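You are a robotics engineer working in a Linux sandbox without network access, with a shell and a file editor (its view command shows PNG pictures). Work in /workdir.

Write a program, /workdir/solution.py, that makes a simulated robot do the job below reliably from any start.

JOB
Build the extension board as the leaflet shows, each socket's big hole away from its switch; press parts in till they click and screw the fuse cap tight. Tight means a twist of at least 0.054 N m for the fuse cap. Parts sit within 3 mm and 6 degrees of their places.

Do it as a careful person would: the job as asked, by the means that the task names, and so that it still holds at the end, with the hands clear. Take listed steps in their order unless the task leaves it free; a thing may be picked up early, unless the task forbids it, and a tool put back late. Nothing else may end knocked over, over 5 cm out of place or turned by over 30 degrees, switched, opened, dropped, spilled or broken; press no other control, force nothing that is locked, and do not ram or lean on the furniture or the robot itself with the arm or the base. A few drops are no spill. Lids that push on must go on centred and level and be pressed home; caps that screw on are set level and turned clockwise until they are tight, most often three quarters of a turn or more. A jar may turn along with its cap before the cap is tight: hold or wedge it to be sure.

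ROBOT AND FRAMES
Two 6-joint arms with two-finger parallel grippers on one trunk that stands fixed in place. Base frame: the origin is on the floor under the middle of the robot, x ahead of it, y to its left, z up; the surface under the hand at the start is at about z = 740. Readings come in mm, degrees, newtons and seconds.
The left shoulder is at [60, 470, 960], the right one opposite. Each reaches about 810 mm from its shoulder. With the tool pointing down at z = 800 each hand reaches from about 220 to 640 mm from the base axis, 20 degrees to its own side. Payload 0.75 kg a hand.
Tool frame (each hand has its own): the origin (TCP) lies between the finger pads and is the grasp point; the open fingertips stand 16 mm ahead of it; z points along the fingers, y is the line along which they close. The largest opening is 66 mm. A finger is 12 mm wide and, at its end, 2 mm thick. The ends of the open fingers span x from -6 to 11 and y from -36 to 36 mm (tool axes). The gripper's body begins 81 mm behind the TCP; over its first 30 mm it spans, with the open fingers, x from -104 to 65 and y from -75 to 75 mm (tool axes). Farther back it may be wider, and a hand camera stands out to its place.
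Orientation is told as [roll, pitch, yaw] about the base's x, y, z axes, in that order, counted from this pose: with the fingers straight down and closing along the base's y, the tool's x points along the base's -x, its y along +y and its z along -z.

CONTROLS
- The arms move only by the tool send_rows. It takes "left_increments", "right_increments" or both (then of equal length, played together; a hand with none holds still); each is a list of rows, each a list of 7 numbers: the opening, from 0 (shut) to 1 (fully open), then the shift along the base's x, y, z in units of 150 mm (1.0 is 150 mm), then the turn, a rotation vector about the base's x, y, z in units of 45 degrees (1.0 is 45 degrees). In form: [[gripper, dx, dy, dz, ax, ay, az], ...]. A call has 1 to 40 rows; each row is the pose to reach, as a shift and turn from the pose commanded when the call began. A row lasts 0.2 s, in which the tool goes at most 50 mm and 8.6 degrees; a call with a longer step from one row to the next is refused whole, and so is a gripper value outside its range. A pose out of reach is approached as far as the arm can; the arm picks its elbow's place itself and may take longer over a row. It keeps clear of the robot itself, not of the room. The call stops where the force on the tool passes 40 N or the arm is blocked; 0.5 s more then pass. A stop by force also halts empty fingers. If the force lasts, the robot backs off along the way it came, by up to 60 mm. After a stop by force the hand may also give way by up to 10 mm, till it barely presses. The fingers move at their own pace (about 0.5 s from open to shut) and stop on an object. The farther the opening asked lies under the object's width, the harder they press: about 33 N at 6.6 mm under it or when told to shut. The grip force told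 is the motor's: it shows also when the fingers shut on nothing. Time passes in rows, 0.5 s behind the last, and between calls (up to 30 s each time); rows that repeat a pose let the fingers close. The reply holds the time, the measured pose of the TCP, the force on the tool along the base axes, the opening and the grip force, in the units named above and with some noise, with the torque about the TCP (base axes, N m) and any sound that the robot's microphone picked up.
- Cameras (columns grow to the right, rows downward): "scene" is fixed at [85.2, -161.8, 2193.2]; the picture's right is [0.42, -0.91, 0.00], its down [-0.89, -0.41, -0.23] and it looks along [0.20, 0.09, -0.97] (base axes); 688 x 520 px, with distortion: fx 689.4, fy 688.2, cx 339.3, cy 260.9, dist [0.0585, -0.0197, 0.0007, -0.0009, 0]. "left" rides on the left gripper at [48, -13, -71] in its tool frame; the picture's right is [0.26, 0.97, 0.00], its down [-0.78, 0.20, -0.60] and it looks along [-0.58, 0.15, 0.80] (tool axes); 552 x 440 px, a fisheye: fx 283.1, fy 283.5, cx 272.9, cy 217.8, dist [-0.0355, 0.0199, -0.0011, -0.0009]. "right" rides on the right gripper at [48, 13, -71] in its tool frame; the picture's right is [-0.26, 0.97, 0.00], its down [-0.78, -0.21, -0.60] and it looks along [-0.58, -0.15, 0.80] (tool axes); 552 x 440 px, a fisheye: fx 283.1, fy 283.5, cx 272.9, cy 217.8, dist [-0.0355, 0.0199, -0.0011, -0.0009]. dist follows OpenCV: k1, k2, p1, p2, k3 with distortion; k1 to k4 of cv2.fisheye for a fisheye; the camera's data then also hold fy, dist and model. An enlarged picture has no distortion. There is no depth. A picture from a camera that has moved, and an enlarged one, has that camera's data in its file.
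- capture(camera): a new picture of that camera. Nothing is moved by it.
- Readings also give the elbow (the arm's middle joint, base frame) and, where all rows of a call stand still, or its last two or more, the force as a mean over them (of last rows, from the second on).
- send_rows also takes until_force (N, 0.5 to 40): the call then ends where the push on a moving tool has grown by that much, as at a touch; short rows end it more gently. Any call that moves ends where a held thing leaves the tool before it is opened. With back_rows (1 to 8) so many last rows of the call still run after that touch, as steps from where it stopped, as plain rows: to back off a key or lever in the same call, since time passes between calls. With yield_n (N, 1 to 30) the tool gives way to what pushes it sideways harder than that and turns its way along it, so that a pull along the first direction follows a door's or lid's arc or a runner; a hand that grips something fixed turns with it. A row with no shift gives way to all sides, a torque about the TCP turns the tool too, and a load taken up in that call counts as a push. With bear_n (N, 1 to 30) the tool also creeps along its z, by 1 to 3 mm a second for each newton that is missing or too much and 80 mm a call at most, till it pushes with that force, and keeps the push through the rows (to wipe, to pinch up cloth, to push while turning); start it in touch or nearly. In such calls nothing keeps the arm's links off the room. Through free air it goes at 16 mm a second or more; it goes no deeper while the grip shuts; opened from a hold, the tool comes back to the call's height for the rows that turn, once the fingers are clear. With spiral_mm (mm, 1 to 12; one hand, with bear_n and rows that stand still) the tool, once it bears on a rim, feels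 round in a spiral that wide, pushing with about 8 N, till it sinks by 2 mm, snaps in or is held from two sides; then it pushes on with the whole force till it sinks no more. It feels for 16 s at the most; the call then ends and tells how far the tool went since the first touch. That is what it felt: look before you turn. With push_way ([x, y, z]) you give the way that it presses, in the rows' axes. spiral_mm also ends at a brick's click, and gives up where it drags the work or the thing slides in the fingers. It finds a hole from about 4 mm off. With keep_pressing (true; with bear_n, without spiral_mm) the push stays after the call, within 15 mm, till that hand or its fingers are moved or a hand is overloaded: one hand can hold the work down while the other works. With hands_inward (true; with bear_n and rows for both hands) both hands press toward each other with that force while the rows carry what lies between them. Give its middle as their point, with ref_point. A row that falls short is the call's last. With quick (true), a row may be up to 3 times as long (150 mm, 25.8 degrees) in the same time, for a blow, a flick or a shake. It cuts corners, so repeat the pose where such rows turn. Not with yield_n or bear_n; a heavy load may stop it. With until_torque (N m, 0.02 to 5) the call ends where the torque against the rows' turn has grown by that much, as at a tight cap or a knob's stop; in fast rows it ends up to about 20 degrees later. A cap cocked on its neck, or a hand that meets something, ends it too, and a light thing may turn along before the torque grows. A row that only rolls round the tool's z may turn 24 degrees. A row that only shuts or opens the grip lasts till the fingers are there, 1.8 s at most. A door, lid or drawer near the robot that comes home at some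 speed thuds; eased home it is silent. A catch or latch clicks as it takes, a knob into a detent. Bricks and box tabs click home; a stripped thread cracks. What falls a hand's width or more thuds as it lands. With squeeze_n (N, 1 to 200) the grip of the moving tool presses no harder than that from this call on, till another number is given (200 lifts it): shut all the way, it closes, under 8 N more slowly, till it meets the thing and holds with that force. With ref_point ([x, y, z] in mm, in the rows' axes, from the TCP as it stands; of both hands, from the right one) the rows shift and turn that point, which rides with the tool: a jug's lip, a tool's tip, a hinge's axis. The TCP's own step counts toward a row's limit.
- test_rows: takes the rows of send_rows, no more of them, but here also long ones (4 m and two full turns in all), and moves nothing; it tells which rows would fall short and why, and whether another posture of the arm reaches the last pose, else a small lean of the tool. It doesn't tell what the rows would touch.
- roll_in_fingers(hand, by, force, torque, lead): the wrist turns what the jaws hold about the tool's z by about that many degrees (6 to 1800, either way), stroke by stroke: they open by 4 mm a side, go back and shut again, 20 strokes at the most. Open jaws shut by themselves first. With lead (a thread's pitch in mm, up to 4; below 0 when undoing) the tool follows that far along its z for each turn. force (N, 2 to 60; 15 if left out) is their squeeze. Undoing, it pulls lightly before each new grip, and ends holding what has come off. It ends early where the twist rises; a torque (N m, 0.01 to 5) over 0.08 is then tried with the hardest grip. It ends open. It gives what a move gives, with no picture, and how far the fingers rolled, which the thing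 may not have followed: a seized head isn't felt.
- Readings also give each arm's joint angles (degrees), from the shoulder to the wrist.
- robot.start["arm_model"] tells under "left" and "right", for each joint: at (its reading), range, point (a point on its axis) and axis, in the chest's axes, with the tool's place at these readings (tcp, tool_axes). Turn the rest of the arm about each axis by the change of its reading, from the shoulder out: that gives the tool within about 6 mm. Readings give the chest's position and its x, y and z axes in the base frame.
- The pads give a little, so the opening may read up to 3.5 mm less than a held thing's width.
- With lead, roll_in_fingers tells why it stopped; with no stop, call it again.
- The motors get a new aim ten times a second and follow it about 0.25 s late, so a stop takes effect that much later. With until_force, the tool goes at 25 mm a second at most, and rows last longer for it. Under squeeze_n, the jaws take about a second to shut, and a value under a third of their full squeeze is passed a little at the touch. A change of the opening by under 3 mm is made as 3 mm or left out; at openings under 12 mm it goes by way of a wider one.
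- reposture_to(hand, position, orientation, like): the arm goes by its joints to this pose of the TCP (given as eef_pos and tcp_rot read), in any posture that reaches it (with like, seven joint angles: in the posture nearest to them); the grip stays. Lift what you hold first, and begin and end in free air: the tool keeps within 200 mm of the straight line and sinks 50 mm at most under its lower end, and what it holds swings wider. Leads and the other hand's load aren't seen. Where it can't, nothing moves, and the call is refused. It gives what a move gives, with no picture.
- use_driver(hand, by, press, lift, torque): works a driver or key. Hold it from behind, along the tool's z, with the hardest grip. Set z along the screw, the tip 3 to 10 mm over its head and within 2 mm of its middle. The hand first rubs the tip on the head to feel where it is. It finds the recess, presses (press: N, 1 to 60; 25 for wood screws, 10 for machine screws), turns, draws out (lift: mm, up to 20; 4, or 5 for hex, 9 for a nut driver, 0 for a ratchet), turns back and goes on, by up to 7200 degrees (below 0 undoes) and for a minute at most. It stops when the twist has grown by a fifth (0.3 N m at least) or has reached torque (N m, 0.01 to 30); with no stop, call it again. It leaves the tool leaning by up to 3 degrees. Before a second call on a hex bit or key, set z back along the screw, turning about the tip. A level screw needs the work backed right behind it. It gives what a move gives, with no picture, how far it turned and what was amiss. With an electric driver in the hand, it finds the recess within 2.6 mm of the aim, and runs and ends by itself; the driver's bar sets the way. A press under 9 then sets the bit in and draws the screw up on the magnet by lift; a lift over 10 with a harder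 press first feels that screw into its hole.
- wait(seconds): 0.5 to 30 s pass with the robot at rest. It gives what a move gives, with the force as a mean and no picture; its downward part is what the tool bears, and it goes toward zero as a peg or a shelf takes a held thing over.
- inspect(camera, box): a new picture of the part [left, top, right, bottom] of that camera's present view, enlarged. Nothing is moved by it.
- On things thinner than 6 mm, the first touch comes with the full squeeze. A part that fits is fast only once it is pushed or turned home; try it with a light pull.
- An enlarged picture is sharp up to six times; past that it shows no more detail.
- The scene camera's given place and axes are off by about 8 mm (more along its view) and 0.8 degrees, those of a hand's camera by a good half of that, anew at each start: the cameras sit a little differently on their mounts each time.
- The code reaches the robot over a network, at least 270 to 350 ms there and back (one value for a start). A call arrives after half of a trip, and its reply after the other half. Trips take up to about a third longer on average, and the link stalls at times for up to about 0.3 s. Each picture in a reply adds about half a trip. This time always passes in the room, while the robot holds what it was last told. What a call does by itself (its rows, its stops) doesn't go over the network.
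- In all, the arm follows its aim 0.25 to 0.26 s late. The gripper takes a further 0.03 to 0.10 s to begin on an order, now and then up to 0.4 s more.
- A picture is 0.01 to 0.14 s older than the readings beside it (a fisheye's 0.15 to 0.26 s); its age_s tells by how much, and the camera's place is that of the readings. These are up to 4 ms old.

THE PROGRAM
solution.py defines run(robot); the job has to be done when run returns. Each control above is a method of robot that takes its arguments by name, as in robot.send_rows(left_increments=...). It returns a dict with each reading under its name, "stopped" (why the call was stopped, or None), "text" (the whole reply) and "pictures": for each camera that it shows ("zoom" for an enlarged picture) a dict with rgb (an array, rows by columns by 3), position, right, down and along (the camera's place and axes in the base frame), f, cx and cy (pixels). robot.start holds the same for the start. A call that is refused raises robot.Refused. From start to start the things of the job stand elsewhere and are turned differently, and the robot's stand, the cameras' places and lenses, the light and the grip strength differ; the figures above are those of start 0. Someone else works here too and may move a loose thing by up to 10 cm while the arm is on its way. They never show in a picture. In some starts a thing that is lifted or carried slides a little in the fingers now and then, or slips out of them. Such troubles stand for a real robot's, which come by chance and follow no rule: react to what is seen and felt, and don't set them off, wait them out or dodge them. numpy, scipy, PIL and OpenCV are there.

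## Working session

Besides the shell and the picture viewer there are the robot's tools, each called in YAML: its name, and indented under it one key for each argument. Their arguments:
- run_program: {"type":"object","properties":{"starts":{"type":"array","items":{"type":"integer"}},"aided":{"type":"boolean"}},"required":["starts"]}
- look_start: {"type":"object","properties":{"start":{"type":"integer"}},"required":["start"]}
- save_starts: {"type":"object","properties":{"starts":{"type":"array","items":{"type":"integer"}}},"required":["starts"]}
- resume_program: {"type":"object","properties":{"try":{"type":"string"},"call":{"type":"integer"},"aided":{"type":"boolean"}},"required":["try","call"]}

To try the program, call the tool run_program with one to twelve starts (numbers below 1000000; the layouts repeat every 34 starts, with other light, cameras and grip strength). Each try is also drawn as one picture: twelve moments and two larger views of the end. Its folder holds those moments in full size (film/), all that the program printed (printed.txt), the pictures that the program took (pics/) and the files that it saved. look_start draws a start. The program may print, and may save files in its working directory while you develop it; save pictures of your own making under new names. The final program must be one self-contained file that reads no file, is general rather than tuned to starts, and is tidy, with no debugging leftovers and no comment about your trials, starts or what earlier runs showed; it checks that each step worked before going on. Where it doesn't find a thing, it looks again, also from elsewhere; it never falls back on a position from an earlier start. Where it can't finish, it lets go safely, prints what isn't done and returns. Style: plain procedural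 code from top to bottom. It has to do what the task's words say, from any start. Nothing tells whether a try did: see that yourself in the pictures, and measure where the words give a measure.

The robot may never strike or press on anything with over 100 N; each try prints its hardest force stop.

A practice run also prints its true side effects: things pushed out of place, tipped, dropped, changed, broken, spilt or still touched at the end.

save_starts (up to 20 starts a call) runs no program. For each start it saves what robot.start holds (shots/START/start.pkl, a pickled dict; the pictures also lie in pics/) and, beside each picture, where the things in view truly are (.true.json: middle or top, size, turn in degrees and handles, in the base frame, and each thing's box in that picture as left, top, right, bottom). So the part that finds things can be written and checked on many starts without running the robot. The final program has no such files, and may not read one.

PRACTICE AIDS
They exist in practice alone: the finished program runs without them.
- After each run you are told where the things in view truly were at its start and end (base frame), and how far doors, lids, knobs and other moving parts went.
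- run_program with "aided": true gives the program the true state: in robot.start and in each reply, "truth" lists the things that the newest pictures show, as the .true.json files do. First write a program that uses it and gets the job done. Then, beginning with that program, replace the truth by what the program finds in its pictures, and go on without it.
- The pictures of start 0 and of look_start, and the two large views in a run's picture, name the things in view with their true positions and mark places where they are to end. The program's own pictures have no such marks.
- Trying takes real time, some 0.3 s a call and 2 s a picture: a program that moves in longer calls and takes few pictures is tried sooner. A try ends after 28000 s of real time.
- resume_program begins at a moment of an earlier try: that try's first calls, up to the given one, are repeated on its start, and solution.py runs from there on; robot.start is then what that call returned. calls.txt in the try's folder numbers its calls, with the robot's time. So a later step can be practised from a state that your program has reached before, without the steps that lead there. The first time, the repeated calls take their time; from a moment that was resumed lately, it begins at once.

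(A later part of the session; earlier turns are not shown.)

View /workdir/v/a.png

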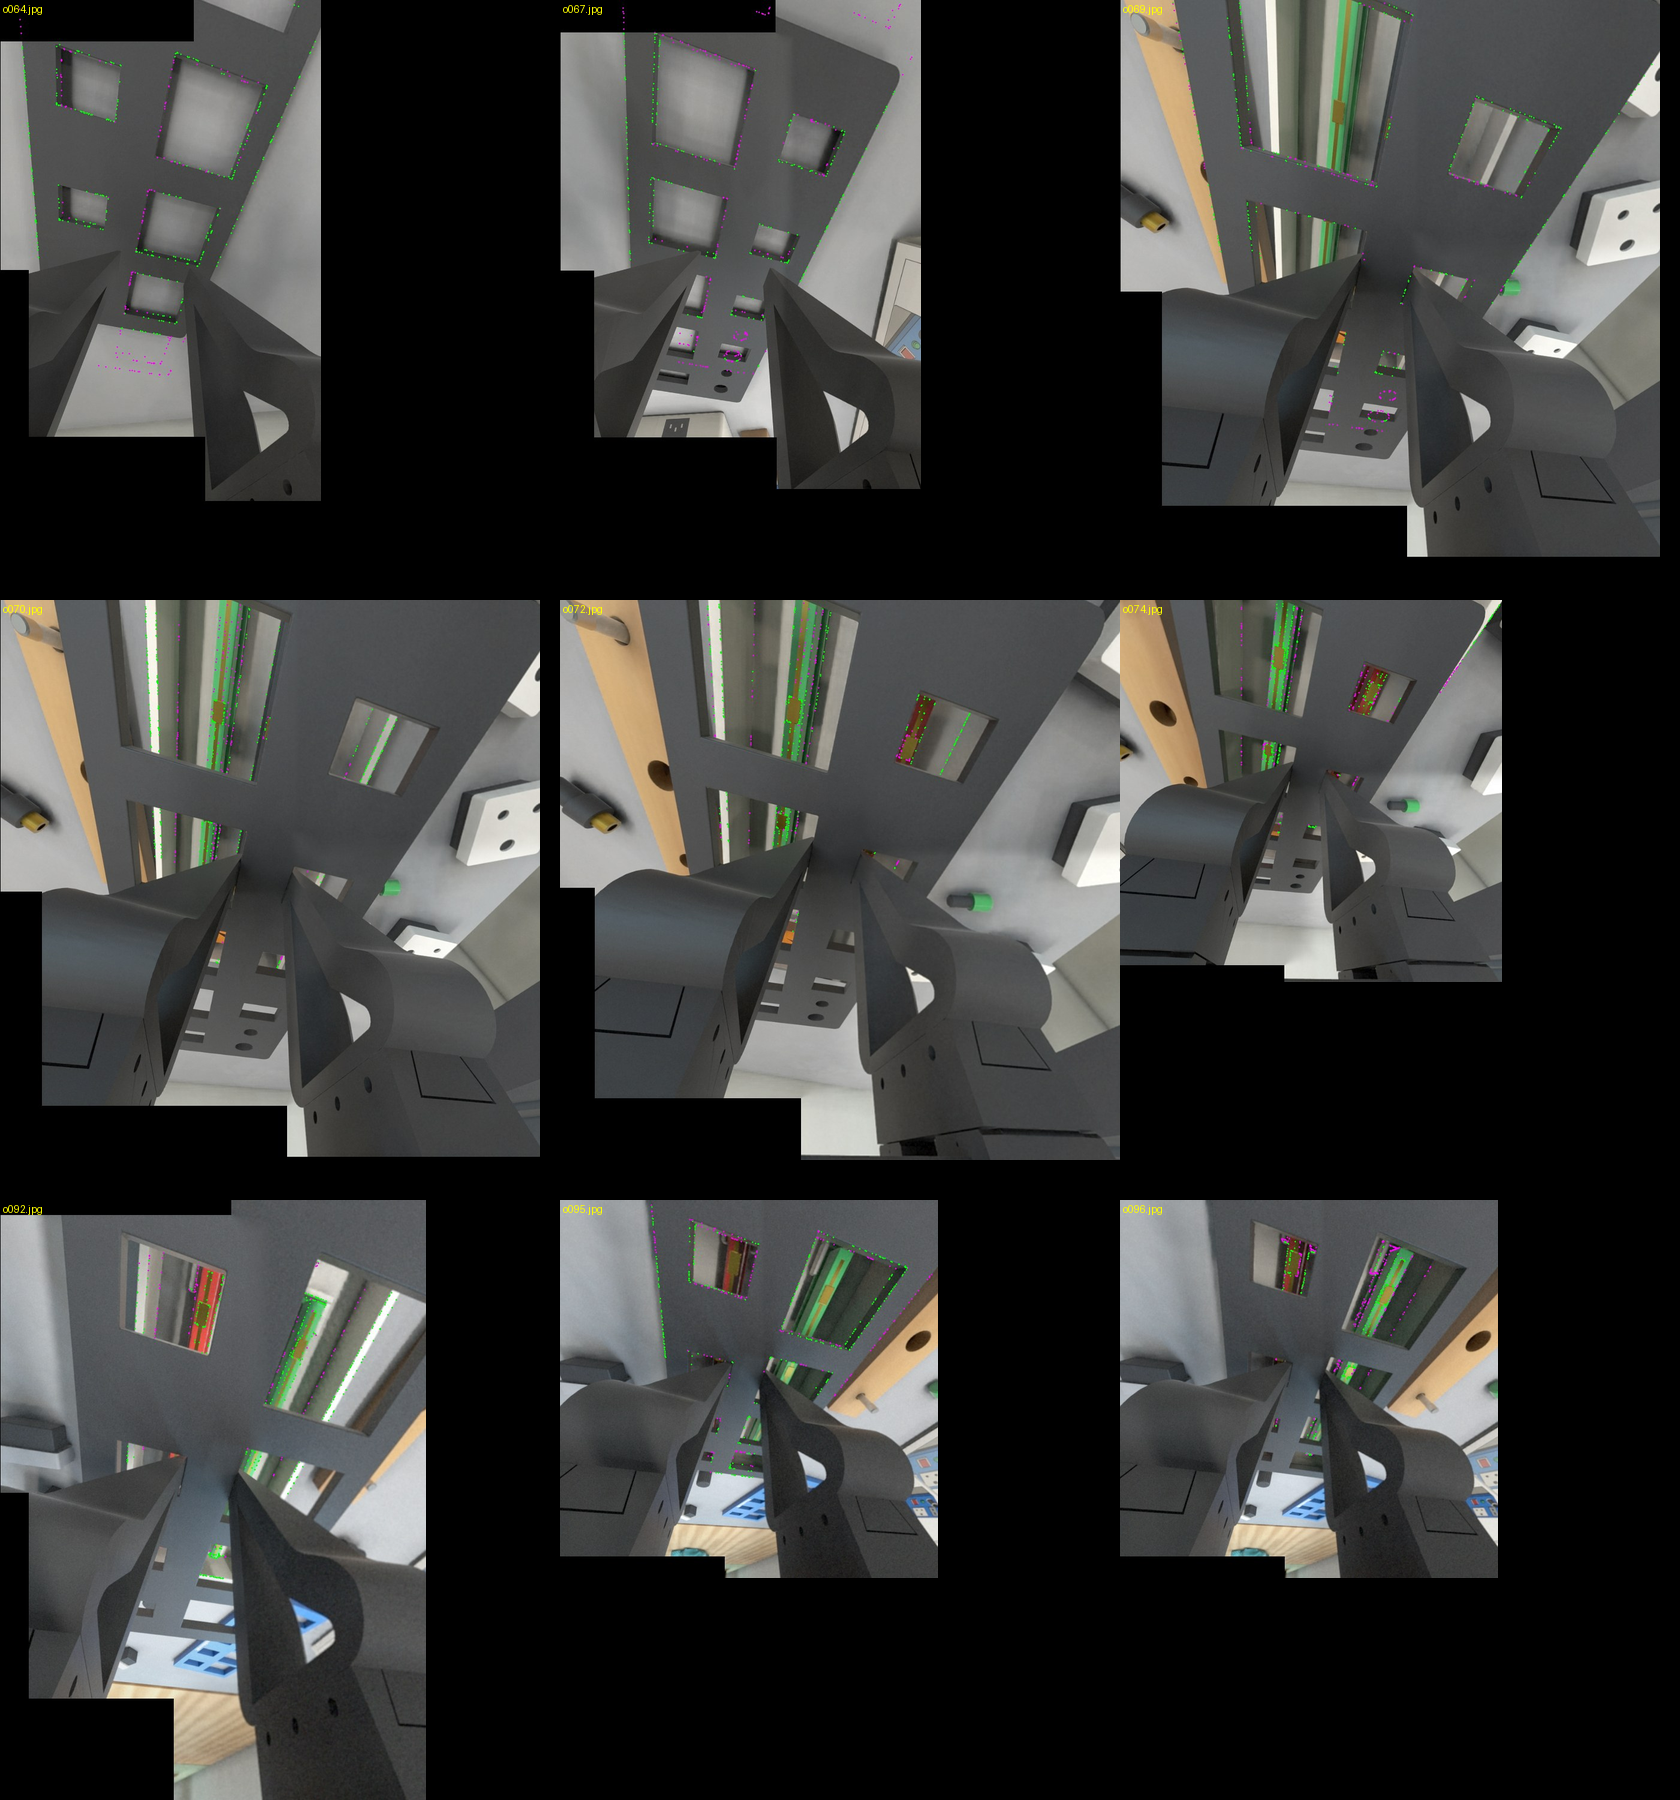

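```bash
cd /workdir && wc -l src/*.py && cat build.sh && cat dev/dbg.py && cat src/00_base.py src/10_shapes.py src/15_parts.py
```

```text
   124 src/00_base.py
    87 src/10_shapes.py
    99 src/15_parts.py
   255 src/20_vision.py
   138 src/30_arms.py
   107 src/40_looking.py
   221 src/45_finding.py
    95 src/50_clearance.py
   157 src/55_moving.py
    70 src/60_calibrating.py
   145 src/65_planning.py
   120 src/70_surveying.py
   130 src/75_handling.py
   232 src/80_inserting.py
    58 src/85_screwing.py
    97 src/90_main.py
  2135 total
#!/bin/bash
cd /workdir; cat src/[0-9]*.py dev/tracing.py "$@" > solution.py; python3 -m py_compile solution.py
def off(world,arm,place): 
    P=inv(world['board']['pose']@place)@held_pose(arm);return np.r_[P[:3,3],rotvec(P[:3,:3])]
def cstate(world,arm,place,sg):
    F=FEET[arm['held']['kind']];a,b=F['size'];guide=F['guide']
    M=inv(world['board']['pose']@place)@held_pose(arm);c=np.r_[sg*(a,b)/2,0]
    p=apply(M,c)-c
    return np.r_[p[:2]*np.sign(sg)*np.sign(F['spare']),guide-p[2],rotvec(M[:3,:3])]
_scene_tiles=scene_tiles
def scene_tiles(world):
    tiles=_scene_tiles(world)
    if not os.path.exists('tiles.pkl'): pickle.dump([{k:v for k,v in t.items() if k!='smooth'} for t in tiles],open('tiles.pkl','wb'))
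    return tiles
"""Builds the extension board with two arms.

Every part is found by fitting a small solid model to enlarged pictures. The scene camera
gives the map of the table; the hand cameras guide each grasp and each insertion.
Lengths are in mm, angles in degrees, and poses are 4 x 4 matrices in the base frame.
"""
import cv2
import numpy as np
from scipy.linalg import block_diag
from scipy.spatial.transform import Rotation

cv2.setNumThreads(1)

DEG = np.pi / 180
TABLE = 740.0
HANDS = ("left", "right")
UP = np.array([0.0, 0.0, 1.0])


class Setback(Exception):
    """Something didn't go as planned: the hands are cleared and the table is looked over afresh."""


# ---------------------------------------------------------------- poses

def rot(vector):
    """Rotation matrix of a rotation vector in degrees."""
    return cv2.Rodrigues(np.asarray(vector, float) * DEG)[0]


def rotvec(R):
    return Rotation.from_matrix(R).as_rotvec() / DEG


def turn(axis, angle):
    """Rotation about one axis. Like the functions below it, it also takes whole arrays."""
    angle = np.asarray(angle) * DEG
    R = np.zeros((*angle.shape, 3, 3))
    i, j = (axis + 1) % 3, (axis + 2) % 3
    R[..., axis, axis] = 1
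    R[..., i, i] = R[..., j, j] = np.cos(angle)
    R[..., j, i] = np.sin(angle)
    R[..., i, j] = -R[..., j, i]
    return R


def rx(angle):
    return turn(0, angle)


def ry(angle):
    return turn(1, angle)


def rz(angle):
    return turn(2, angle)


def pose(R=np.eye(3), p=(0, 0, 0)):
    T = np.zeros((*np.broadcast_shapes(R.shape[:-2], np.shape(p)[:-1]), 4, 4))
    T[..., :3, :3], T[..., :3, 3], T[..., 3, 3] = R, p, 1
    return T


def at(x, y, z, yaw=0.0):
    return pose(rz(yaw), (x, y, z))


def inv(T):
    R = T[..., :3, :3].swapaxes(-1, -2)
    return pose(R, -(R @ T[..., :3, 3:])[..., 0])


def apply(T, points):
    return np.asarray(points, float) @ T[..., :3, :3].swapaxes(-1, -2) + (T[:, None, :3, 3] if T.ndim > 2 else T[:3, 3])


def shifted(T, shift):
    return pose(T[..., :3, :3], T[..., :3, 3] + shift)


def raised(T, height):
    return shifted(T, np.multiply.outer(height, UP))


def nudged(T, twist):
    """T shifted by twist[:3] and turned about its own origin by twist[3:], in base axes."""
    return pose(rot(twist[3:]) @ T[:3, :3], T[:3, 3] + twist[:3])


def twist_to(A, B):
    """The twist that nudges A onto B."""
    return np.r_[B[:3, 3] - A[:3, 3], rotvec(B[:3, :3] @ A[:3, :3].T)]


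def norm(vector):
    return float(np.linalg.norm(vector))


def angle_between(a, b):
    return np.arctan2(norm(np.cross(a, b)), np.dot(a, b)) / DEG


def wrap(angle):
    return (angle + 180) % 360 - 180


def heading(vector):
    vector = np.asarray(vector)
    return np.arctan2(vector[..., 1], vector[..., 0]) / DEG


def lever(offset):
    """Carries a twist about one point over to a point that lies at this offset from it."""
    L = np.eye(6)
    L[:3, 3:] = np.cross(np.eye(3), offset).T * DEG
    return L


def spread(shift, turn):
    """Covariance of a pose from the standard deviations of its shift and its turn."""
    return np.diag(np.r_[np.broadcast_to(shift, 3), np.broadcast_to(turn, 3)] ** 2.0)


# ---------------------------------------------------------------- solid models

NEAR = 12.0
COLOURS = {name: np.array(rgb, float) for name, rgb in {
    "table": (125, 125, 123), "shaded table": (103, 103, 102), "white": (210, 205, 195), "ivory": (185, 181, 168),
    "floor": (156, 152, 140), "shade": (68, 67, 63), "clip": (165, 160, 147), "grey": (135, 135, 135),
    "dark": (45, 46, 46), "black": (28, 28, 28), "steel": (170, 168, 165), "red": (175, 45, 36),
    "rocker": (155, 48, 42), "green": (52, 140, 65), "blue": (58, 110, 180), "orange": (195, 108, 38),
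    "brass": (120, 92, 28), "wood": (146, 108, 66)}.items()}
OPPONENT = np.array([[0.58, 1.0, 0.6], [0.58, -1.0, 0.6], [0.58, 0.0, -1.2]], np.float32)


def rectangle(length, width, x=0.0, y=0.0, radius=0.0):
    corners = []
    for k, (sx, sy) in enumerate(((1, 1), (-1, 1), (-1, -1), (1, -1))):
        for angle in np.linspace(0, 90, 4 if radius > 2 else 2) if radius else (0,):
            corners.append((x + sx * (length / 2 - radius) + radius * np.cos((90 * k + angle) * DEG),
                            y + sy * (width / 2 - radius) + radius * np.sin((90 * k + angle) * DEG)))
    return np.array(corners)


def circle(diameter, x=0.0, y=0.0):
    angles = np.arange(24) * 15 * DEG
    return np.c_[np.cos(angles), np.sin(angles)] * diameter * 0.503 + (x, y)


def level(outline, z):
    return np.c_[outline, np.full(len(outline), z)]


def patch(outline, z, colour):
    """A printed mark: one face that looks upward. A face is (rings, colour, starts a surface)."""
    return [([level(outline, z + 0.1)], colour, True)]


def walls(low, high, colour):
    """The faces between two rings; those that meet at a slight angle make one surface."""
    faces = []
    for k in range(len(low)):
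        j = (k + 1) % len(low)
        corner = angle_between(low[k] - low[k - 1], low[j] - low[k]) > 35
        faces.append(([np.array([low[k], low[j], high[j], high[k]])], colour, corner or k == 0))
    return faces


def prism(outline, bottom, top, colour, holes=()):
    rings = [outline] + [hole[::-1] for hole in holes]
    faces = [([level(ring, top) for ring in rings], colour, True),
             ([level(ring[::-1], bottom) for ring in rings], colour, True)]
    for ring in rings:
        faces += walls(level(ring, bottom), level(ring, top), colour)
    return faces


def lathe(profile, x=0.0, y=0.0):
    """A round part from (diameter, height, colour of the face that ends there), going up its outside."""
    rings = [level(circle(diameter, x, y), z) for diameter, z, _ in profile]
    faces = [([rings[0][::-1]], profile[0][2], True), ([rings[-1]], profile[-1][2], True)]
    for low, high, (diameter, z, colour) in zip(rings, rings[1:], profile[1:]):
        if low[0, 2] == z:
            faces.append(([low, high[::-1]] if low[0, 0] > high[0, 0] else [high[::-1], low], colour, True))
        else:
            faces += walls(low, high, colour)
    return faces


def placed(faces, T):
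    return [([apply(T, ring) for ring in rings], colour, new) for rings, colour, new in faces]


def solid(faces):
    """Packs faces into the arrays that are drawn."""
    points, slices, normals, count = [], [], [], 0
    for rings, _, _ in faces:
        normal = np.cross(rings[0], np.roll(rings[0], -1, 0)).sum(0)
        normals.append(normal / norm(normal))
        slices.append([])
        for ring in rings:
            slices[-1].append(slice(count, count + len(ring)))
            points.append(ring)
            count += len(ring)
    return {"points": np.vstack(points), "rings": slices, "normals": np.array(normals),
            "starts": np.array([rings[0].start for rings in slices]),
            "colours": np.array([COLOURS[colour] for _, colour, _ in faces]),
            "surfaces": np.cumsum([new for _, _, new in faces]) - 1}


# ---------------------------------------------------------------- the parts
# The board's frame has its origin under the middle of the shell, x along its length away from the
# surge guard and y toward the sockets. Each part's frame has its origin under its middle.

COLUMNS = (-56, -4, 48, 100)
RAIL_PLACES = {"live rail": (-27, "red"), "neutral rail": (0, "dark"), "earth rail": (27, "green")}
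SHELL_WALL = prism(rectangle(268, 112, radius=4.8), 0, 34, "ivory", [rectangle(260.3, 104.3)])


def shell_faces():
    faces = SHELL_WALL + prism(rectangle(260.8, 104.8), 0.5, 6, "floor")
    for y, colour in RAIL_PLACES.values():
        faces += patch(rectangle(168, 12, 20, y), 6, colour)
        for end in (1, -1):
            faces += prism(rectangle(3, 18.5, 20 + end * 102, y), 6, 13, "clip")
            for side in (1, -1):
                faces += prism(rectangle(14, 2.8, 20 + end * 93.7, y + side * 8), 6, 13, "clip")
    faces += prism(rectangle(30.7, 46.5, -108), 6, 11.6, "clip", [rectangle(25, 41, -108)])
    return faces + patch(rectangle(22, 36, -108), 6, "orange")


def rail_faces(colour):
    faces = prism(rectangle(200, 12), 0, 3.5, colour) + prism(rectangle(196, 7.7), 3.5, 15.3, colour)
    faces += patch(rectangle(188, 2.2), 15.3, "brass")
    for k in range(4):
        faces += prism(rectangle(9, 5.4, (k - 1.5) * 52), 15.3, 16, "brass")
    return faces


def plate_holes(socket, switch, charger, holder, lamp):
    holes = [rectangle(*charger, -106, 24), circle(holder, -113, -30), circle(lamp, -86, -30)]
    for x in COLUMNS:
        holes += [rectangle(*socket, x, 24), rectangle(*switch, x, -30)]
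    return holes


def module_faces(body, head, colour):
    """The edges are slightly rounded, so the boxes are drawn a trifle smaller than they are."""
    return (prism(rectangle(*np.subtract(body, 0.4)), 0.1, 16, "dark")
            + prism(rectangle(*np.subtract(head, 0.2), radius=1.1), 16, 27.9, colour))


def charger_faces():
    faces = module_faces((18, 40), (22, 45), "grey")
    for y in (9.5, -9.5):
        faces += patch(rectangle(7, 13.6, 0, y), 27.9, "white") + patch(rectangle(5.4, 12, 0, y), 28, "black")
    return faces


FUSE_IN_BLOCK = at(55, 0, 4)


def block_faces():
    return prism(rectangle(159.8, 35.8, radius=1.5), 0, 16, "wood",
                 [circle(11.4, -55), circle(15.2, 0), circle(8.3, 55)])


# Sections of a finger in the tool's frame: z, its span in x, and its span outward from the pad.
FINGER = np.array([(16, -2.2, 7.8, 0, 1.7), (-14, -13.4, 13.5, 3.1, 15.6), (-35, -30, 26, 4, 25),
                   (-80, -33, 28, 4, 30)])


def finger_faces(opening):
    """The two fingers in the tool's frame, a little larger than they are."""
    faces = []
    for side in (1, -1):
        rings = []
        for z, x0, x1, y0, y1 in FINGER + (1, -1.2, 1.2, -0.8, 1):
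            low, high = sorted((side * (opening / 2 + y0), side * (opening / 2 + y1)))
            rings.append(np.array([(x1, high, z), (x0, high, z), (x0, low, z), (x1, low, z)]))
        faces += [([rings[0]], "black", True)]
        for end, root in zip(rings, rings[1:]):
            faces += walls(root, end, "black")
    return faces


FACES = {
    "shell": shell_faces(),
    **{name: rail_faces(colour) for name, (_, colour) in RAIL_PLACES.items()},
    "surge guard": prism(rectangle(23.8, 39.8, radius=1.2), 0.1, 15.9, "orange"),
    "frame": prism(rectangle(268, 112, radius=4.5), 5, 11, "dark",
                   plate_holes((37, 41), (19, 26), (19, 41), 15, 11)),
    "charger": charger_faces(),
    "socket": module_faces((36, 40), (44, 45), "white") + patch(circle(8.3, 0, 11.7), 27.9, "black")
    + patch(circle(5.9, 9.5, -10.5), 27.9, "black") + patch(circle(5.9, -9.5, -10.5), 27.9, "black"),
    "switch": module_faces((18, 25), (22, 30), "white") + prism(rectangle(15.8, 23.8), 27.9, 28.9, "rocker"),
    "holder": lathe([(11.6, 0, "dark"), (14, 1.2, "dark"), (14, 16, "dark"), (19.6, 16, "dark"), (19.6, 28, "dark"),
                     (12.1, 28, "dark"), (12.1, 36, "brass")]) + patch(circle(7), 36, "black"),
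    "lamp": lathe([(8.2, 0, "dark"), (10, 1, "dark"), (10, 16, "dark"), (14, 16, "green"), (14, 28.4, "green"),
                   (11.1, 30, "green")]),
    "cover": prism(rectangle(268, 112, radius=4.8), 0, 10, "blue",
                   plate_holes((45.4, 46.4), (23.4, 31.4), (23.4, 46.4), 21, 15)),
    "fuse": prism(circle(6), 0, 32, "steel"),
    "cap": lathe([(22.3, 0, "dark"), (22.3, 22.3, "dark"), (20.4, 23.3, "dark")]),
    "block": block_faces(),
}
MODELS = {name: solid(faces) for name, faces in FACES.items()}
```

```bash
cd /workdir && cat src/20_vision.py src/30_arms.py src/40_looking.py
```

```text
# ---------------------------------------------------------------- drawing and fitting models

def project(picture, points):
    """Pixels and depths of points in the base frame."""
    X = apply(inv(picture["pose"]), points)
    depth = np.maximum(X[..., 2], 1e-3)
    return picture["f"] * X[..., :2] / depth[..., None] + picture["centre"], X[..., 2]


def clip_near(ring):
    """The part of a polygon (camera frame) that lies in front of the camera."""
    ahead = ring[:, 2] > NEAR
    if ahead.all() or not ahead.any():
        return ring[ahead]
    kept = []
    for a, b in zip(ring, np.roll(ring, -1, 0)):
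        if a[2] > NEAR:
            kept.append(a)
        if (a[2] > NEAR) != (b[2] > NEAR):
            kept.append(a + (b - a) * (NEAR - a[2]) / (b[2] - a[2]))
    return np.array(kept)


def draw(picture, things, window):
    """Draws (model, pose) pairs: the inverse depth and the face number of each pixel.

    Also gives the colour, the thing and the surface of each face; face 0 is the background.
    """
    x0, y0, x1, y1 = window
    f, centre = picture["f"], picture["centre"] - (x0, y0)
    size = np.array([x1 - x0, y1 - y0])
    nearness = np.zeros(size[::-1], np.float32)
    faces = np.zeros(size[::-1], np.int32)
    ray_x, ray_y = ((np.arange(size[k], dtype=np.float32) - np.float32(centre[k])) / np.float32(f)
                    for k in (0, 1))
    colours, owners, surfaces = [COLOURS["shaded table"][None]], [[-1]], [[-1]]
    first = 1
    for number, (model, T) in enumerate(things):
        M = inv(picture["pose"]) @ T
        X = apply(M, model["points"])
        normals = model["normals"] @ M[:3, :3].T
        starts = model["starts"]
        offsets = np.sum(normals * X[starts], 1)
        pixels = f * X[:, :2] / np.maximum(X[:, 2:], NEAR) + centre
        low, high = np.minimum.reduceat(pixels, starts), np.maximum.reduceat(pixels, starts)
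        cut = np.minimum.reduceat(X[:, 2], starts) <= NEAR
        shown = (offsets < -0.02) & (np.maximum.reduceat(X[:, 2], starts) > NEAR)
        shown &= cut | ((high > 0).all(1) & (low < size).all(1))
        for k in np.flatnonzero(shown):
            if cut[k]:
                rings = [clip_near(X[ring]) for ring in model["rings"][k]]
                rings = [f * ring[:, :2] / ring[:, 2:] + centre for ring in rings if len(ring)]
                low[k], high[k] = rings[0].min(0), rings[0].max(0)
            else:
                rings = [pixels[ring] for ring in model["rings"][k]]
            left, top = max(int(low[k, 0]), 0), max(int(low[k, 1]), 0)
            right, bottom = min(int(high[k, 0]) + 2, size[0]), min(int(high[k, 1]) + 2, size[1])
            if right <= left or bottom <= top:
                continue
            mask = np.zeros((bottom - top, right - left), np.uint8)
            cv2.fillPoly(mask, [np.rint((ring - (left, top)) * 16).astype(np.int32) for ring in rings],
                         1, shift=4)
            a, b, c = (normals[k] / offsets[k]).astype(np.float32)
            plane = (a * ray_x[left:right] + c) + (b * ray_y[top:bottom, None])
            np.minimum(plane, np.float32(1 / max(X[model["rings"][k][0], 2].min(), NEAR)), out=plane)
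            front = mask.view(bool) & (plane > nearness[top:bottom, left:right])
            np.copyto(nearness[top:bottom, left:right], plane, where=front)
            np.copyto(faces[top:bottom, left:right], first + k, where=front)
        light = 0.47 + 0.53 * np.maximum(model["normals"] @ T[2, :3], -0.3)
        colours.append(model["colours"] * light[:, None])
        owners.append(np.full(len(starts), number))
        surfaces.append(model["surfaces"] + first)
        first += len(starts)
    return nearness, faces, np.vstack(colours), np.concatenate(owners), np.concatenate(surfaces)


def model_edges(picture, model, T, others=(), margin=0, count=500):
    """Points on the edges of a model that the picture should show, given what hides them.

    Gives the points (model frame), the edges' normals in the picture and the colours on the
    side that each normal points away from and toward.
    """
    height, width = picture["rgb"].shape[:2]
    pixels, depth = project(picture, apply(T, model["points"]))
    low, high = np.array([-margin, -margin]), np.array([width + margin, height + margin])
    if depth.min() > NEAR:
        low, high = np.maximum(low, pixels.min(0) - 8), np.minimum(high, pixels.max(0) + 8)
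    if (high - low < 12).any() or depth.max() < NEAR:
        return None
    window = (*low.astype(int), *high.astype(int))
    nearness, faces, colours, owners, surfaces = draw(picture, [(model, T), *others], window)
    surface = surfaces[faces]
    border = np.zeros(surface.shape, bool)
    border[:, :-1] = surface[:, 1:] != surface[:, :-1]
    across = np.zeros(surface.shape, bool)
    across[:-1] = surface[1:] != surface[:-1]
    border |= across
    border[:5], border[-5:], border[:, :5], border[:, -5:] = False, False, False, False
    v, u = np.nonzero(border)
    v2, u2 = v + across[v, u], u + ~across[v, u]
    second = nearness[v2, u2] > nearness[v, u]
    v, v2, u, u2 = (np.where(second, b, a) for a, b in ((v, v2), (v2, v), (u, u2), (u2, u)))
    own = np.flatnonzero(owners[faces[v, u]] == 0)
    rng = np.random.default_rng(0)
    own = rng.permutation(own)[:4 * count]
    if len(own) < 10:
        return None
    v, u, v2, u2 = v[own], u[own], v2[own], u2[own]
    dy, dx = (grid.ravel() for grid in np.mgrid[-4:5, -4:5])
    weights = np.exp(-(dx ** 2 + dy ** 2) / 10.0)
    patch = surface[v[:, None] + dy.clip(-3, 3), u[:, None] + dx.clip(-3, 3)]
    inner, outer = patch == surface[v, u][:, None], patch == surface[v2, u2][:, None]
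    normals = ((outer * 1.0 - inner) * weights) @ np.c_[dx, dy]
    length = np.linalg.norm(normals, axis=1)
    normals /= length[:, None] + 1e-9
    sides = []
    for way in (-2, 2):
        sides.append(faces[np.rint(v + way * normals[:, 1]).astype(int),
                           np.rint(u + way * normals[:, 0]).astype(int)])
    inside, outside = colours[sides[0]], colours[sides[1]]
    contrast = np.linalg.norm(outside - inside, axis=1) / np.linalg.norm(outside + inside + 30, axis=1)
    keep = np.flatnonzero((length > 12) & (contrast > 0.07))
    if len(keep) < 10:
        return None
    direction = (heading(normals[keep]) // 20 % 9).astype(int)
    keep = keep[np.argsort(rng.random(len(keep)) * np.bincount(direction)[direction] ** 0.6)[:count]]
    rays = np.c_[(np.c_[u, v] + window[:2] - picture["centre"]) / picture["f"], np.ones(len(u))]
    points = apply(inv(T) @ picture["pose"], rays[keep] / nearness[v, u][keep, None])
    return {"points": points, "normals": normals[keep], "inside": inside[keep], "outside": outside[keep],
            "faint": contrast[keep] < 0.2}


def sample(image, pixels):
    pixels = pixels.astype(np.float32)
    return cv2.remap(image, pixels[..., 0], pixels[..., 1], cv2.INTER_LINEAR,
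                     borderMode=cv2.BORDER_REPLICATE)


def edge_strength(before, after, edges):
    """How much a step in colour is like the expected one, from 0 to 1. Light can reverse a faint one."""
    expected = (edges["outside"] - edges["inside"]) @ OPPONENT
    expected /= np.linalg.norm(expected, axis=1, keepdims=True)
    step = (after - before) @ OPPONENT
    along = np.einsum("nkc,nc->nk", step, expected.astype(np.float32))
    along = np.maximum(along, along * np.float32(-0.6 * edges["faint"][:, None]))
    size = np.linalg.norm(step, axis=2) + 1e-3
    relative = along * (along / size) ** 2 / ((before + after).mean(2) + 40)
    return relative / (relative + 0.06), along


def find_edges(picture, edges, pixels, reach):
    """The best matching edge along each normal: its offset in pixels and its strength."""
    steps = np.arange(-reach - 2, reach + 3)
    profile = sample(picture["smooth"], pixels[:, None] + edges["normals"][:, None] * steps[:, None])
    strength, slope = edge_strength(profile[:, :-2], profile[:, 2:], edges)
    peak = (slope[:, 1:-1] >= slope[:, :-2]) & (slope[:, 1:-1] > slope[:, 2:])
    merit = strength[:, 1:-1] * peak * np.exp(-0.7 * (steps[2:-2] / reach) ** 2)
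    best = merit.argmax(1)
    rows = np.arange(len(best))
    a, b, c = (slope[rows, best + k] for k in range(3))
    offset = best - reach + 0.5 * (a - c) / np.minimum(a - 2 * b + c, -1e-6)
    height, width = picture["rgb"].shape[:2]
    seen = ((pixels > 3) & (pixels < (width - 4, height - 4))).all(1) & (profile.sum(2).min(1) > 1)
    found = seen & (merit[rows, best] > 0.1)
    return np.where(found, offset, 99.0), np.where(found, strength[rows, best + 1], 0.0), seen


def pixel_motion(picture, T, points):
    """Pixels of model points, and how they move with a twist of the model."""
    arms = points @ T[:3, :3].T
    pixels, depth = project(picture, arms + T[:3, 3])
    axes = picture["pose"][:3, :3].T
    slopes = (pixels - picture["centre"]) / picture["f"]
    by_shift = (axes[:2] - slopes[:, :, None] * axes[2]) * (picture["f"] / depth)[:, None, None]
    return pixels, np.concatenate([by_shift, np.cross(arms[:, None], by_shift) * DEG], 2)


def refine(picture, model, T, prior, covariance, others=(), reaches=(12, 6, 3)):
    """Moves a model onto its edges in the picture; the prior holds what they leave open.

    A seventh unknown lets the model swell by a tenth of a mm, so that a small part's size says
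    little about its distance.
    """
    stiffness = np.linalg.inv(block_diag(covariance, 0.1 ** 2))
    for reach in reaches:
        edges = model_edges(picture, model, T, others)
        if edges is None:
            return None
        for cutoff in np.geomspace(reach + 1, reach / 2 + 0.5, 5):
            pixels, motion = pixel_motion(picture, T, edges["points"])
            offset, strength, seen = find_edges(picture, edges, pixels, reach)
            J = np.einsum("nk,nkj->nj", edges["normals"], motion)
            zoom, outward = np.linalg.norm(J[:, :3], axis=1), pixels - pixels.mean(0)
            J = np.c_[J, np.sum(edges["normals"] * outward, 1) * zoom / np.sqrt(outward.var(0).sum())]
            weight = strength * np.maximum(1 - (offset / cutoff) ** 2, 0) ** 2
            weight *= min(1, 60 / len(weight)) / ((0.2 * reach) ** 2 + (0.1 * zoom) ** 2)
            information = J.T @ (J * weight[:, None]) + stiffness
            pull = J.T @ (weight * offset) + stiffness[:, :6] @ twist_to(T, prior)
            T = nudged(T, np.linalg.solve(information, pull)[:6])
    return {**judge(picture, edges, T), "covariance": np.linalg.inv(information)[:6, :6]}


def judge(picture, edges, T):
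    """Scores a pose by the share of the model's edges that the picture shows right there."""
    pixels, depth = project(picture, apply(T, edges["points"]))
    offset, strength, seen = find_edges(picture, edges, pixels, 3)
    matched = (np.abs(offset) < np.hypot(1.4, 0.18 * picture["f"] / depth)) * np.minimum(strength / 0.35, 1)
    return {"pose": T, "score": matched.sum() / max(seen.sum(), 10), "edges": edges, "matched": matched}


def rough_poses(picture, model, prior, covariance, others=(), count=3):
    """Tries many poses out of the prior's spread and gives the few that match best."""
    edges = model_edges(picture, model, prior, others, margin=40, count=120)
    if edges is None:
        return []
    pixels, motion = pixel_motion(picture, prior, edges["points"])
    J = np.einsum("nk,nkj->nj", edges["normals"], motion)
    root = np.linalg.cholesky(covariance)
    _, sizes, axes = np.linalg.svd(J @ root / np.sqrt(len(J)), full_matrices=False)
    basis = root @ axes.T
    rng = np.random.default_rng(0)
    blur = float(np.clip(np.prod(np.maximum(sizes[:3], 3)) ** (1 / 3) / 2.5, 2.5, 12))
    tries = rng.normal(size=(2000, 6)) * np.where(sizes > blur, 1.25, 0.5)
    height, width = picture["rgb"].shape[:2]
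    for _ in range(3):
        moved = pixels[:, None] + np.einsum("nkj,hj->nhk", motion @ basis, tries)
        side = edges["normals"][:, None] * blur
        strength = edge_strength(sample(picture["smooth"], moved - side),
                                 sample(picture["smooth"], moved + side), edges)[0]
        seen = ((moved > 0) & (moved < (width, height))).all(2)
        merit = np.where(seen, strength, 0.2).mean(0) - 0.003 * (tries ** 2).sum(1)
        ranked = tries[np.argsort(-merit)]
        best = []
        while len(best) < 6 and len(ranked):
            best.append(ranked[0])
            ranked = ranked[np.linalg.norm((ranked - ranked[0]) * sizes, axis=1) > 1.5 * blur]
        jitter = rng.normal(size=(600, 6)) * np.minimum(0.7 * blur / (sizes + 1e-6), 0.7)
        jitter[:len(best)] = 0
        tries = np.resize(best, (600, 6)) + jitter
        blur = max(0.55 * blur, 2.0)
    return [nudged(prior, basis @ z) for z in best[:count]]


def locate(picture, model, prior, covariance, others=(), good=0.8, reaches=(12, 6, 3)):
    """The pose of a model in a picture, near the prior; None if it is not in view."""
    fits = []
    for T in rough_poses(picture, model, prior, covariance, others):
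        fit = refine(picture, model, T, prior, covariance, others, reaches)
        if fit:
            fits.append(fit)
            if fit["score"] > good:
                break
    return max(fits, key=lambda fit: fit["score"], default=None)


# ---------------------------------------------------------------- the arms
# Joint angles are those that the motors read. An arm's calibration turns them into true poses.
# The joints are soft, so a motor's aim has to lead the joint by its friction, sag and load.

SHOULDERS = {"left": np.array([60.0, 470.0, 960.0]), "right": np.array([60.0, -470.0, 960.0])}
UPPER_ARM = np.array([59.55, 0.0, 300.0])
FOREARM, WRIST = 300.0, 199.8
DOWN = np.diag([-1.0, 1.0, -1.0])
LOWEST = np.array([-165.0, -25.0, 20.0, -130.0, 16.0, -166.0])
HIGHEST = np.array([165.0, 71.5, 165.0, 130.0, 119.0, 166.0])
STIFFNESS = np.array([43.0, 265.0, 227.0, 10.0, 37.0, 10.0])
FULL_OPENING = 66.0


def forward(hand, q):
    R = rz(q[..., 0]) @ ry(q[..., 1])
    p = SHOULDERS[hand] + R @ UPPER_ARM
    R = R @ ry(q[..., 2])
    p = p + R[..., 2] * FOREARM
    R = R @ rz(q[..., 3]) @ ry(q[..., 4]) @ rz(q[..., 5])
    return pose(R, p + R[..., 2] * WRIST)


def backward(hand, T):
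    """The joint angles for a pose, with the elbow up; the arm is stretched if it is too far."""
    wrist = T[..., :3, 3] - T[..., :3, 2] * WRIST - SHOULDERS[hand]
    upper, crank = np.hypot(UPPER_ARM[0], UPPER_ARM[2]), np.arctan2(UPPER_ARM[0], UPPER_ARM[2])
    cosine = np.clip(((wrist ** 2).sum(-1) - upper ** 2 - FOREARM ** 2) / (2 * upper * FOREARM), -1, 1)
    bend = np.arccos(cosine)
    lean = (np.arctan2(np.hypot(wrist[..., 0], wrist[..., 1]), wrist[..., 2]) - crank
            - np.arctan2(FOREARM * np.sin(bend), upper + FOREARM * cosine))
    q = [heading(wrist), lean / DEG, (bend + crank) / DEG]
    M = ry(-q[1] - q[2]) @ rz(-q[0]) @ T[..., :3, :3]
    return np.stack(q + [heading(M[..., 2]), np.arccos(np.clip(M[..., 2, 2], -1, 1)) / DEG,
                         heading(M[..., 2, :2] * (-1, 1))], -1)


def leeway(q):
    """How far the joint angles lie within their ranges."""
    return np.minimum(q - LOWEST, HIGHEST - q).min(-1)


def true_pose(arm, q):
    return arm["foot"] @ forward(arm["hand"], q + arm["offsets"])


def tool_pose(arm):
    return true_pose(arm, arm["joints"])


def held_pose(arm):
    return tool_pose(arm) @ arm["in hand"]


def joints_for(arm, T):
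    return backward(arm["hand"], inv(arm["foot"]) @ T) - arm["offsets"]


def lag(q, way):
    """By how much the aims lead the joints while these move this way (-1 to 1 for each)."""
    load = 0.84 * np.sin((q[1] + 11) * DEG) + 0.62 * np.sin((q[1] + q[2]) * DEG)
    load += 0.07 * (ry(q[1] + q[2]) @ rz(q[3]) @ ry(q[4]))[0, 2]
    friction = np.array([0.15, 0.15 + 0.6 * abs(load), 0.36, 0.17, 0.21, 0.1])
    return np.array([0, -0.03 - load, -0.42, 0, 0, 0]) + friction * way


def strain(arm, q, point, force):
    """By how much the aims lead the joints while this point of the tool pushes with a force."""
    local = apply(inv(true_pose(arm, q)), point)
    motion = (apply(true_pose(arm, q + np.eye(6) * 0.01), local[None])[:, 0] - point) / (10 * DEG)
    return motion @ force / STIFFNESS / DEG


def given_pose(picture):
    axes = np.array([picture["right"], picture["down"], picture["along"]]).T
    return pose(Rotation.from_matrix(axes).as_matrix(), picture["position"])


def read_pose(reply, hand):
    roll, pitch, yaw = reply[hand + "_tcp_rot"]
    return pose(rz(yaw) @ ry(pitch) @ rx(roll) @ DOWN, reply[hand + "_eef_pos"])


def take_readings(world, reply):
    for hand, arm in world["arms"].items():
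        arm["joints"] = backward(hand, read_pose(reply, hand))
        arm["opening"] = reply[hand + "_opening"]
        arm["force"] = np.array(reply[hand + "_wrist_force"])
    return reply


def new_arm(start, hand):
    lens = start["pictures"][hand]
    return {"hand": hand, "offsets": np.zeros(6), "foot": np.eye(4), "lens error": np.eye(4), "lens": lens,
            "camera": inv(read_pose(start, hand)) @ given_pose(lens),
            "bias": np.zeros(6), "grip": FULL_OPENING, "held": None, "clicks": 0}


def reposture(world, arm, q):
    """Goes to joint angles through free air. Afterwards the commanded pose is known again."""
    T = forward(arm["hand"], q)
    sign = -1 if arm["hand"] == "left" else 1
    reply = world["robot"].reposture_to(
        hand=arm["hand"], position=T[:3, 3].tolist(),
        orientation=Rotation.from_matrix(T[:3, :3] @ DOWN).as_euler("xyz", degrees=True).tolist(),
        like=[float(angle) for angle in (sign * q[0], q[1], 0, q[2], sign * q[3], q[4], sign * q[5])])
    arm.update(aim=q, target=q, way=np.zeros(6), unsure=False)
    return take_readings(world, reply)


def play(world, arm, aims, **options):
    """Sends the motors through these aims, one to a row or more where the step is long."""
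    hand = arm["hand"]
    path = [arm["aim"]]
    for q in aims:
        count = 1
        while True:
            steps = np.linspace(path[-1], q, count + 1)
            poses = forward(hand, steps)
            twists = [twist_to(A, B) for A, B in zip(poses, poses[1:])]
            longest = max(max(norm(twist[:3]) / 46, norm(twist[3:]) / 8.2) for twist in twists)
            if longest <= 1:
                break
            count = max(count + 1, int(count * longest))
        path += list(steps[1:])
    for first in range(0, len(path) - 1, 40):
        poses = forward(hand, np.array(path[first:first + 41]))
        rows = [[arm["grip"] / FULL_OPENING, *(twist_to(poses[0], T) / np.repeat((150, 45), 3)).tolist()]
                for T in poses[1:]]
        reply = take_readings(world, world["robot"].send_rows(**{hand + "_increments": rows}, **options))
        arm["aim"] = path[first + len(rows)]
        arm["clicks"] += reply["text"].count("snap")
        if reply["stopped"] or "out of reach" in reply["text"]:
            arm.update(aim=arm["joints"], target=arm["joints"], way=np.zeros(6), unsure=True)
            break
    return reply


# ---------------------------------------------------------------- pictures

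def make_picture(rgb, f, centre, T):
    return {"rgb": rgb, "f": f, "centre": np.asarray(centre, float), "pose": T,
            "smooth": cv2.GaussianBlur(rgb.astype(np.float32), (0, 0), 1.0)}


def enlarge(world, camera, lens, points, largest):
    """Enlarged pictures that hold these points (camera frame), each of so many pixels' width at most."""
    points = points[points[:, 2] > NEAR]
    if not len(points):
        return []
    slopes = points[:, :2] / points[:, 2:]
    radius = np.linalg.norm(slopes, axis=1, keepdims=True) + 1e-9
    if camera == "scene":
        slopes = slopes * (1 + lens["dist"][0] * np.minimum(radius, 1) ** 2)
    else:
        slopes = slopes * np.arctan(radius) / radius
    pixels = slopes * lens["f"] + (lens["cx"], lens["cy"])
    size = np.array(lens["rgb"].shape[1::-1])
    low, high = np.maximum(pixels.min(0), 0), np.minimum(pixels.max(0), size)
    if (high - low < 12).any():
        return []
    xs, ys = (np.linspace(a, b - 12, int((b - a) / largest) + 2).astype(int).tolist() for a, b in zip(low, high))
    zooms = [world["robot"].inspect(camera=camera, box=[x0, y0, x1 + 12, y1 + 12])["pictures"]["zoom"]
             for x0, x1 in zip(xs, xs[1:]) for y0, y1 in zip(ys, ys[1:])]
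    return [make_picture(zoom["rgb"], zoom["f"], (zoom["cx"] - 0.5, zoom["cy"] - 0.5), given_pose(zoom))
            for zoom in zooms]


def lens_matrix(picture):
    (cx, cy), f = picture["centre"], picture["f"]
    return np.array([[f, 0, cx], [0, f, cy], [0, 0, 1]]) @ picture["pose"][:3, :3].T


def joined(pictures, view, size):
    """Pictures that were taken from one place, as another view from there of this width and height."""
    total, weight = np.zeros((*size[::-1], 3), np.float32), np.zeros(size[::-1], np.float32)
    for picture in pictures:
        H = lens_matrix(view) @ np.linalg.inv(lens_matrix(picture))
        inner = np.pad(np.ones(np.array(picture["rgb"].shape[:2]) - 4, np.uint8), 2)
        share = cv2.warpPerspective(cv2.distanceTransform(inner, cv2.DIST_L1, 3) ** 2, H, size.tolist())
        total += cv2.warpPerspective(picture["rgb"], H, size.tolist()) * share[..., None]
        weight += share
    view = make_picture((total / (weight[..., None] + 1e-6)).astype(np.uint8), view["f"], view["centre"], view["pose"])
    return {**view, "covered": weight > 0.5}


def panorama(pictures):
    axes = Rotation.from_matrix([picture["pose"][:3, :3] for picture in pictures]).mean().as_matrix()
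    rays = np.vstack([np.linalg.solve(lens_matrix(picture) @ axes, np.c_[
        picture["centre"] + [(1, 0), (-1, 0), (0, 1), (0, -1)] * picture["centre"], np.ones(4)].T).T
                      for picture in pictures])
    slopes = np.clip(rays[:, :2] / rays[:, 2:], -1.3, 1.3)
    f = min(pictures[0]["f"], 1000 / np.ptp(slopes, axis=0).max())
    view = {"f": f, "centre": -slopes.min(0) * f, "pose": pose(axes, pictures[-1]["pose"][:3, 3])}
    return joined(pictures, view, (np.ptp(slopes, axis=0) * f).astype(int))


def hand_picture(world, arm, points, largest=330):
    pictures = enlarge(world, arm["hand"], arm["lens"], apply(inv(tool_pose(arm) @ arm["camera"]), points), largest)
    if not pictures:
        raise Setback(f"the {arm['hand']} camera doesn't look at the work")
    picture = panorama(pictures) if len(pictures) > 1 else pictures[0]
    read = forward(arm["hand"], arm["joints"])
    creep = picture["pose"][:3, 3] - apply(read, arm["camera"][:3, 3])
    arm["joints"] = backward(arm["hand"], shifted(read, creep))
    picture["mounted"] = inv(forward(arm["hand"], arm["joints"])) @ picture["pose"]
    picture["pose"] = tool_pose(arm) @ arm["lens error"] @ picture["mounted"]
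    return picture


def fingers(arm):
    """The fingers as a thing that hides others."""
    return solid(finger_faces(arm["opening"])), tool_pose(arm)


def surroundings(kind, T, margin):
    low, high = bounds(kind)
    return apply(T, box_corners(low - margin, high + margin))


def box_corners(low, high):
    return np.array([(x, y, z) for x in (low[0], high[0]) for y in (low[1], high[1]) for z in (low[2], high[2])])


def top_view(pictures, low, high):
    """Joins pictures that were taken from one place into a view straight down, a pixel to a mm of table."""
    eye = pictures[0]["pose"][:3, 3]
    view = {"f": eye[2] - TABLE, "centre": (np.array(high) - eye[:2])[::-1],
            "pose": pose(np.array([[0, -1, 0], [-1, 0, 0], [0, 0, -1.0]]), eye)}
    return joined(pictures, view, np.subtract(high, low).astype(int)[::-1])


WORK_LOW, WORK_HIGH = (150, -580), (810, 800)


def scene_tiles(world):
    lens, tiles = world["robot"].start["pictures"]["scene"], []
    xs, ys = np.linspace(WORK_LOW[0], WORK_HIGH[0], 3), np.linspace(WORK_LOW[1], WORK_HIGH[1], 5)
    for x0, x1 in zip(xs, xs[1:]):
        for y0, y1 in zip(ys, ys[1:]):
            corners = box_corners((x0 - 10, y0 - 10, TABLE), (x1 + 10, y1 + 10, TABLE))
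            tiles += enlarge(world, "scene", lens, apply(inv(given_pose(lens)), corners), 1000)
    return tiles
```

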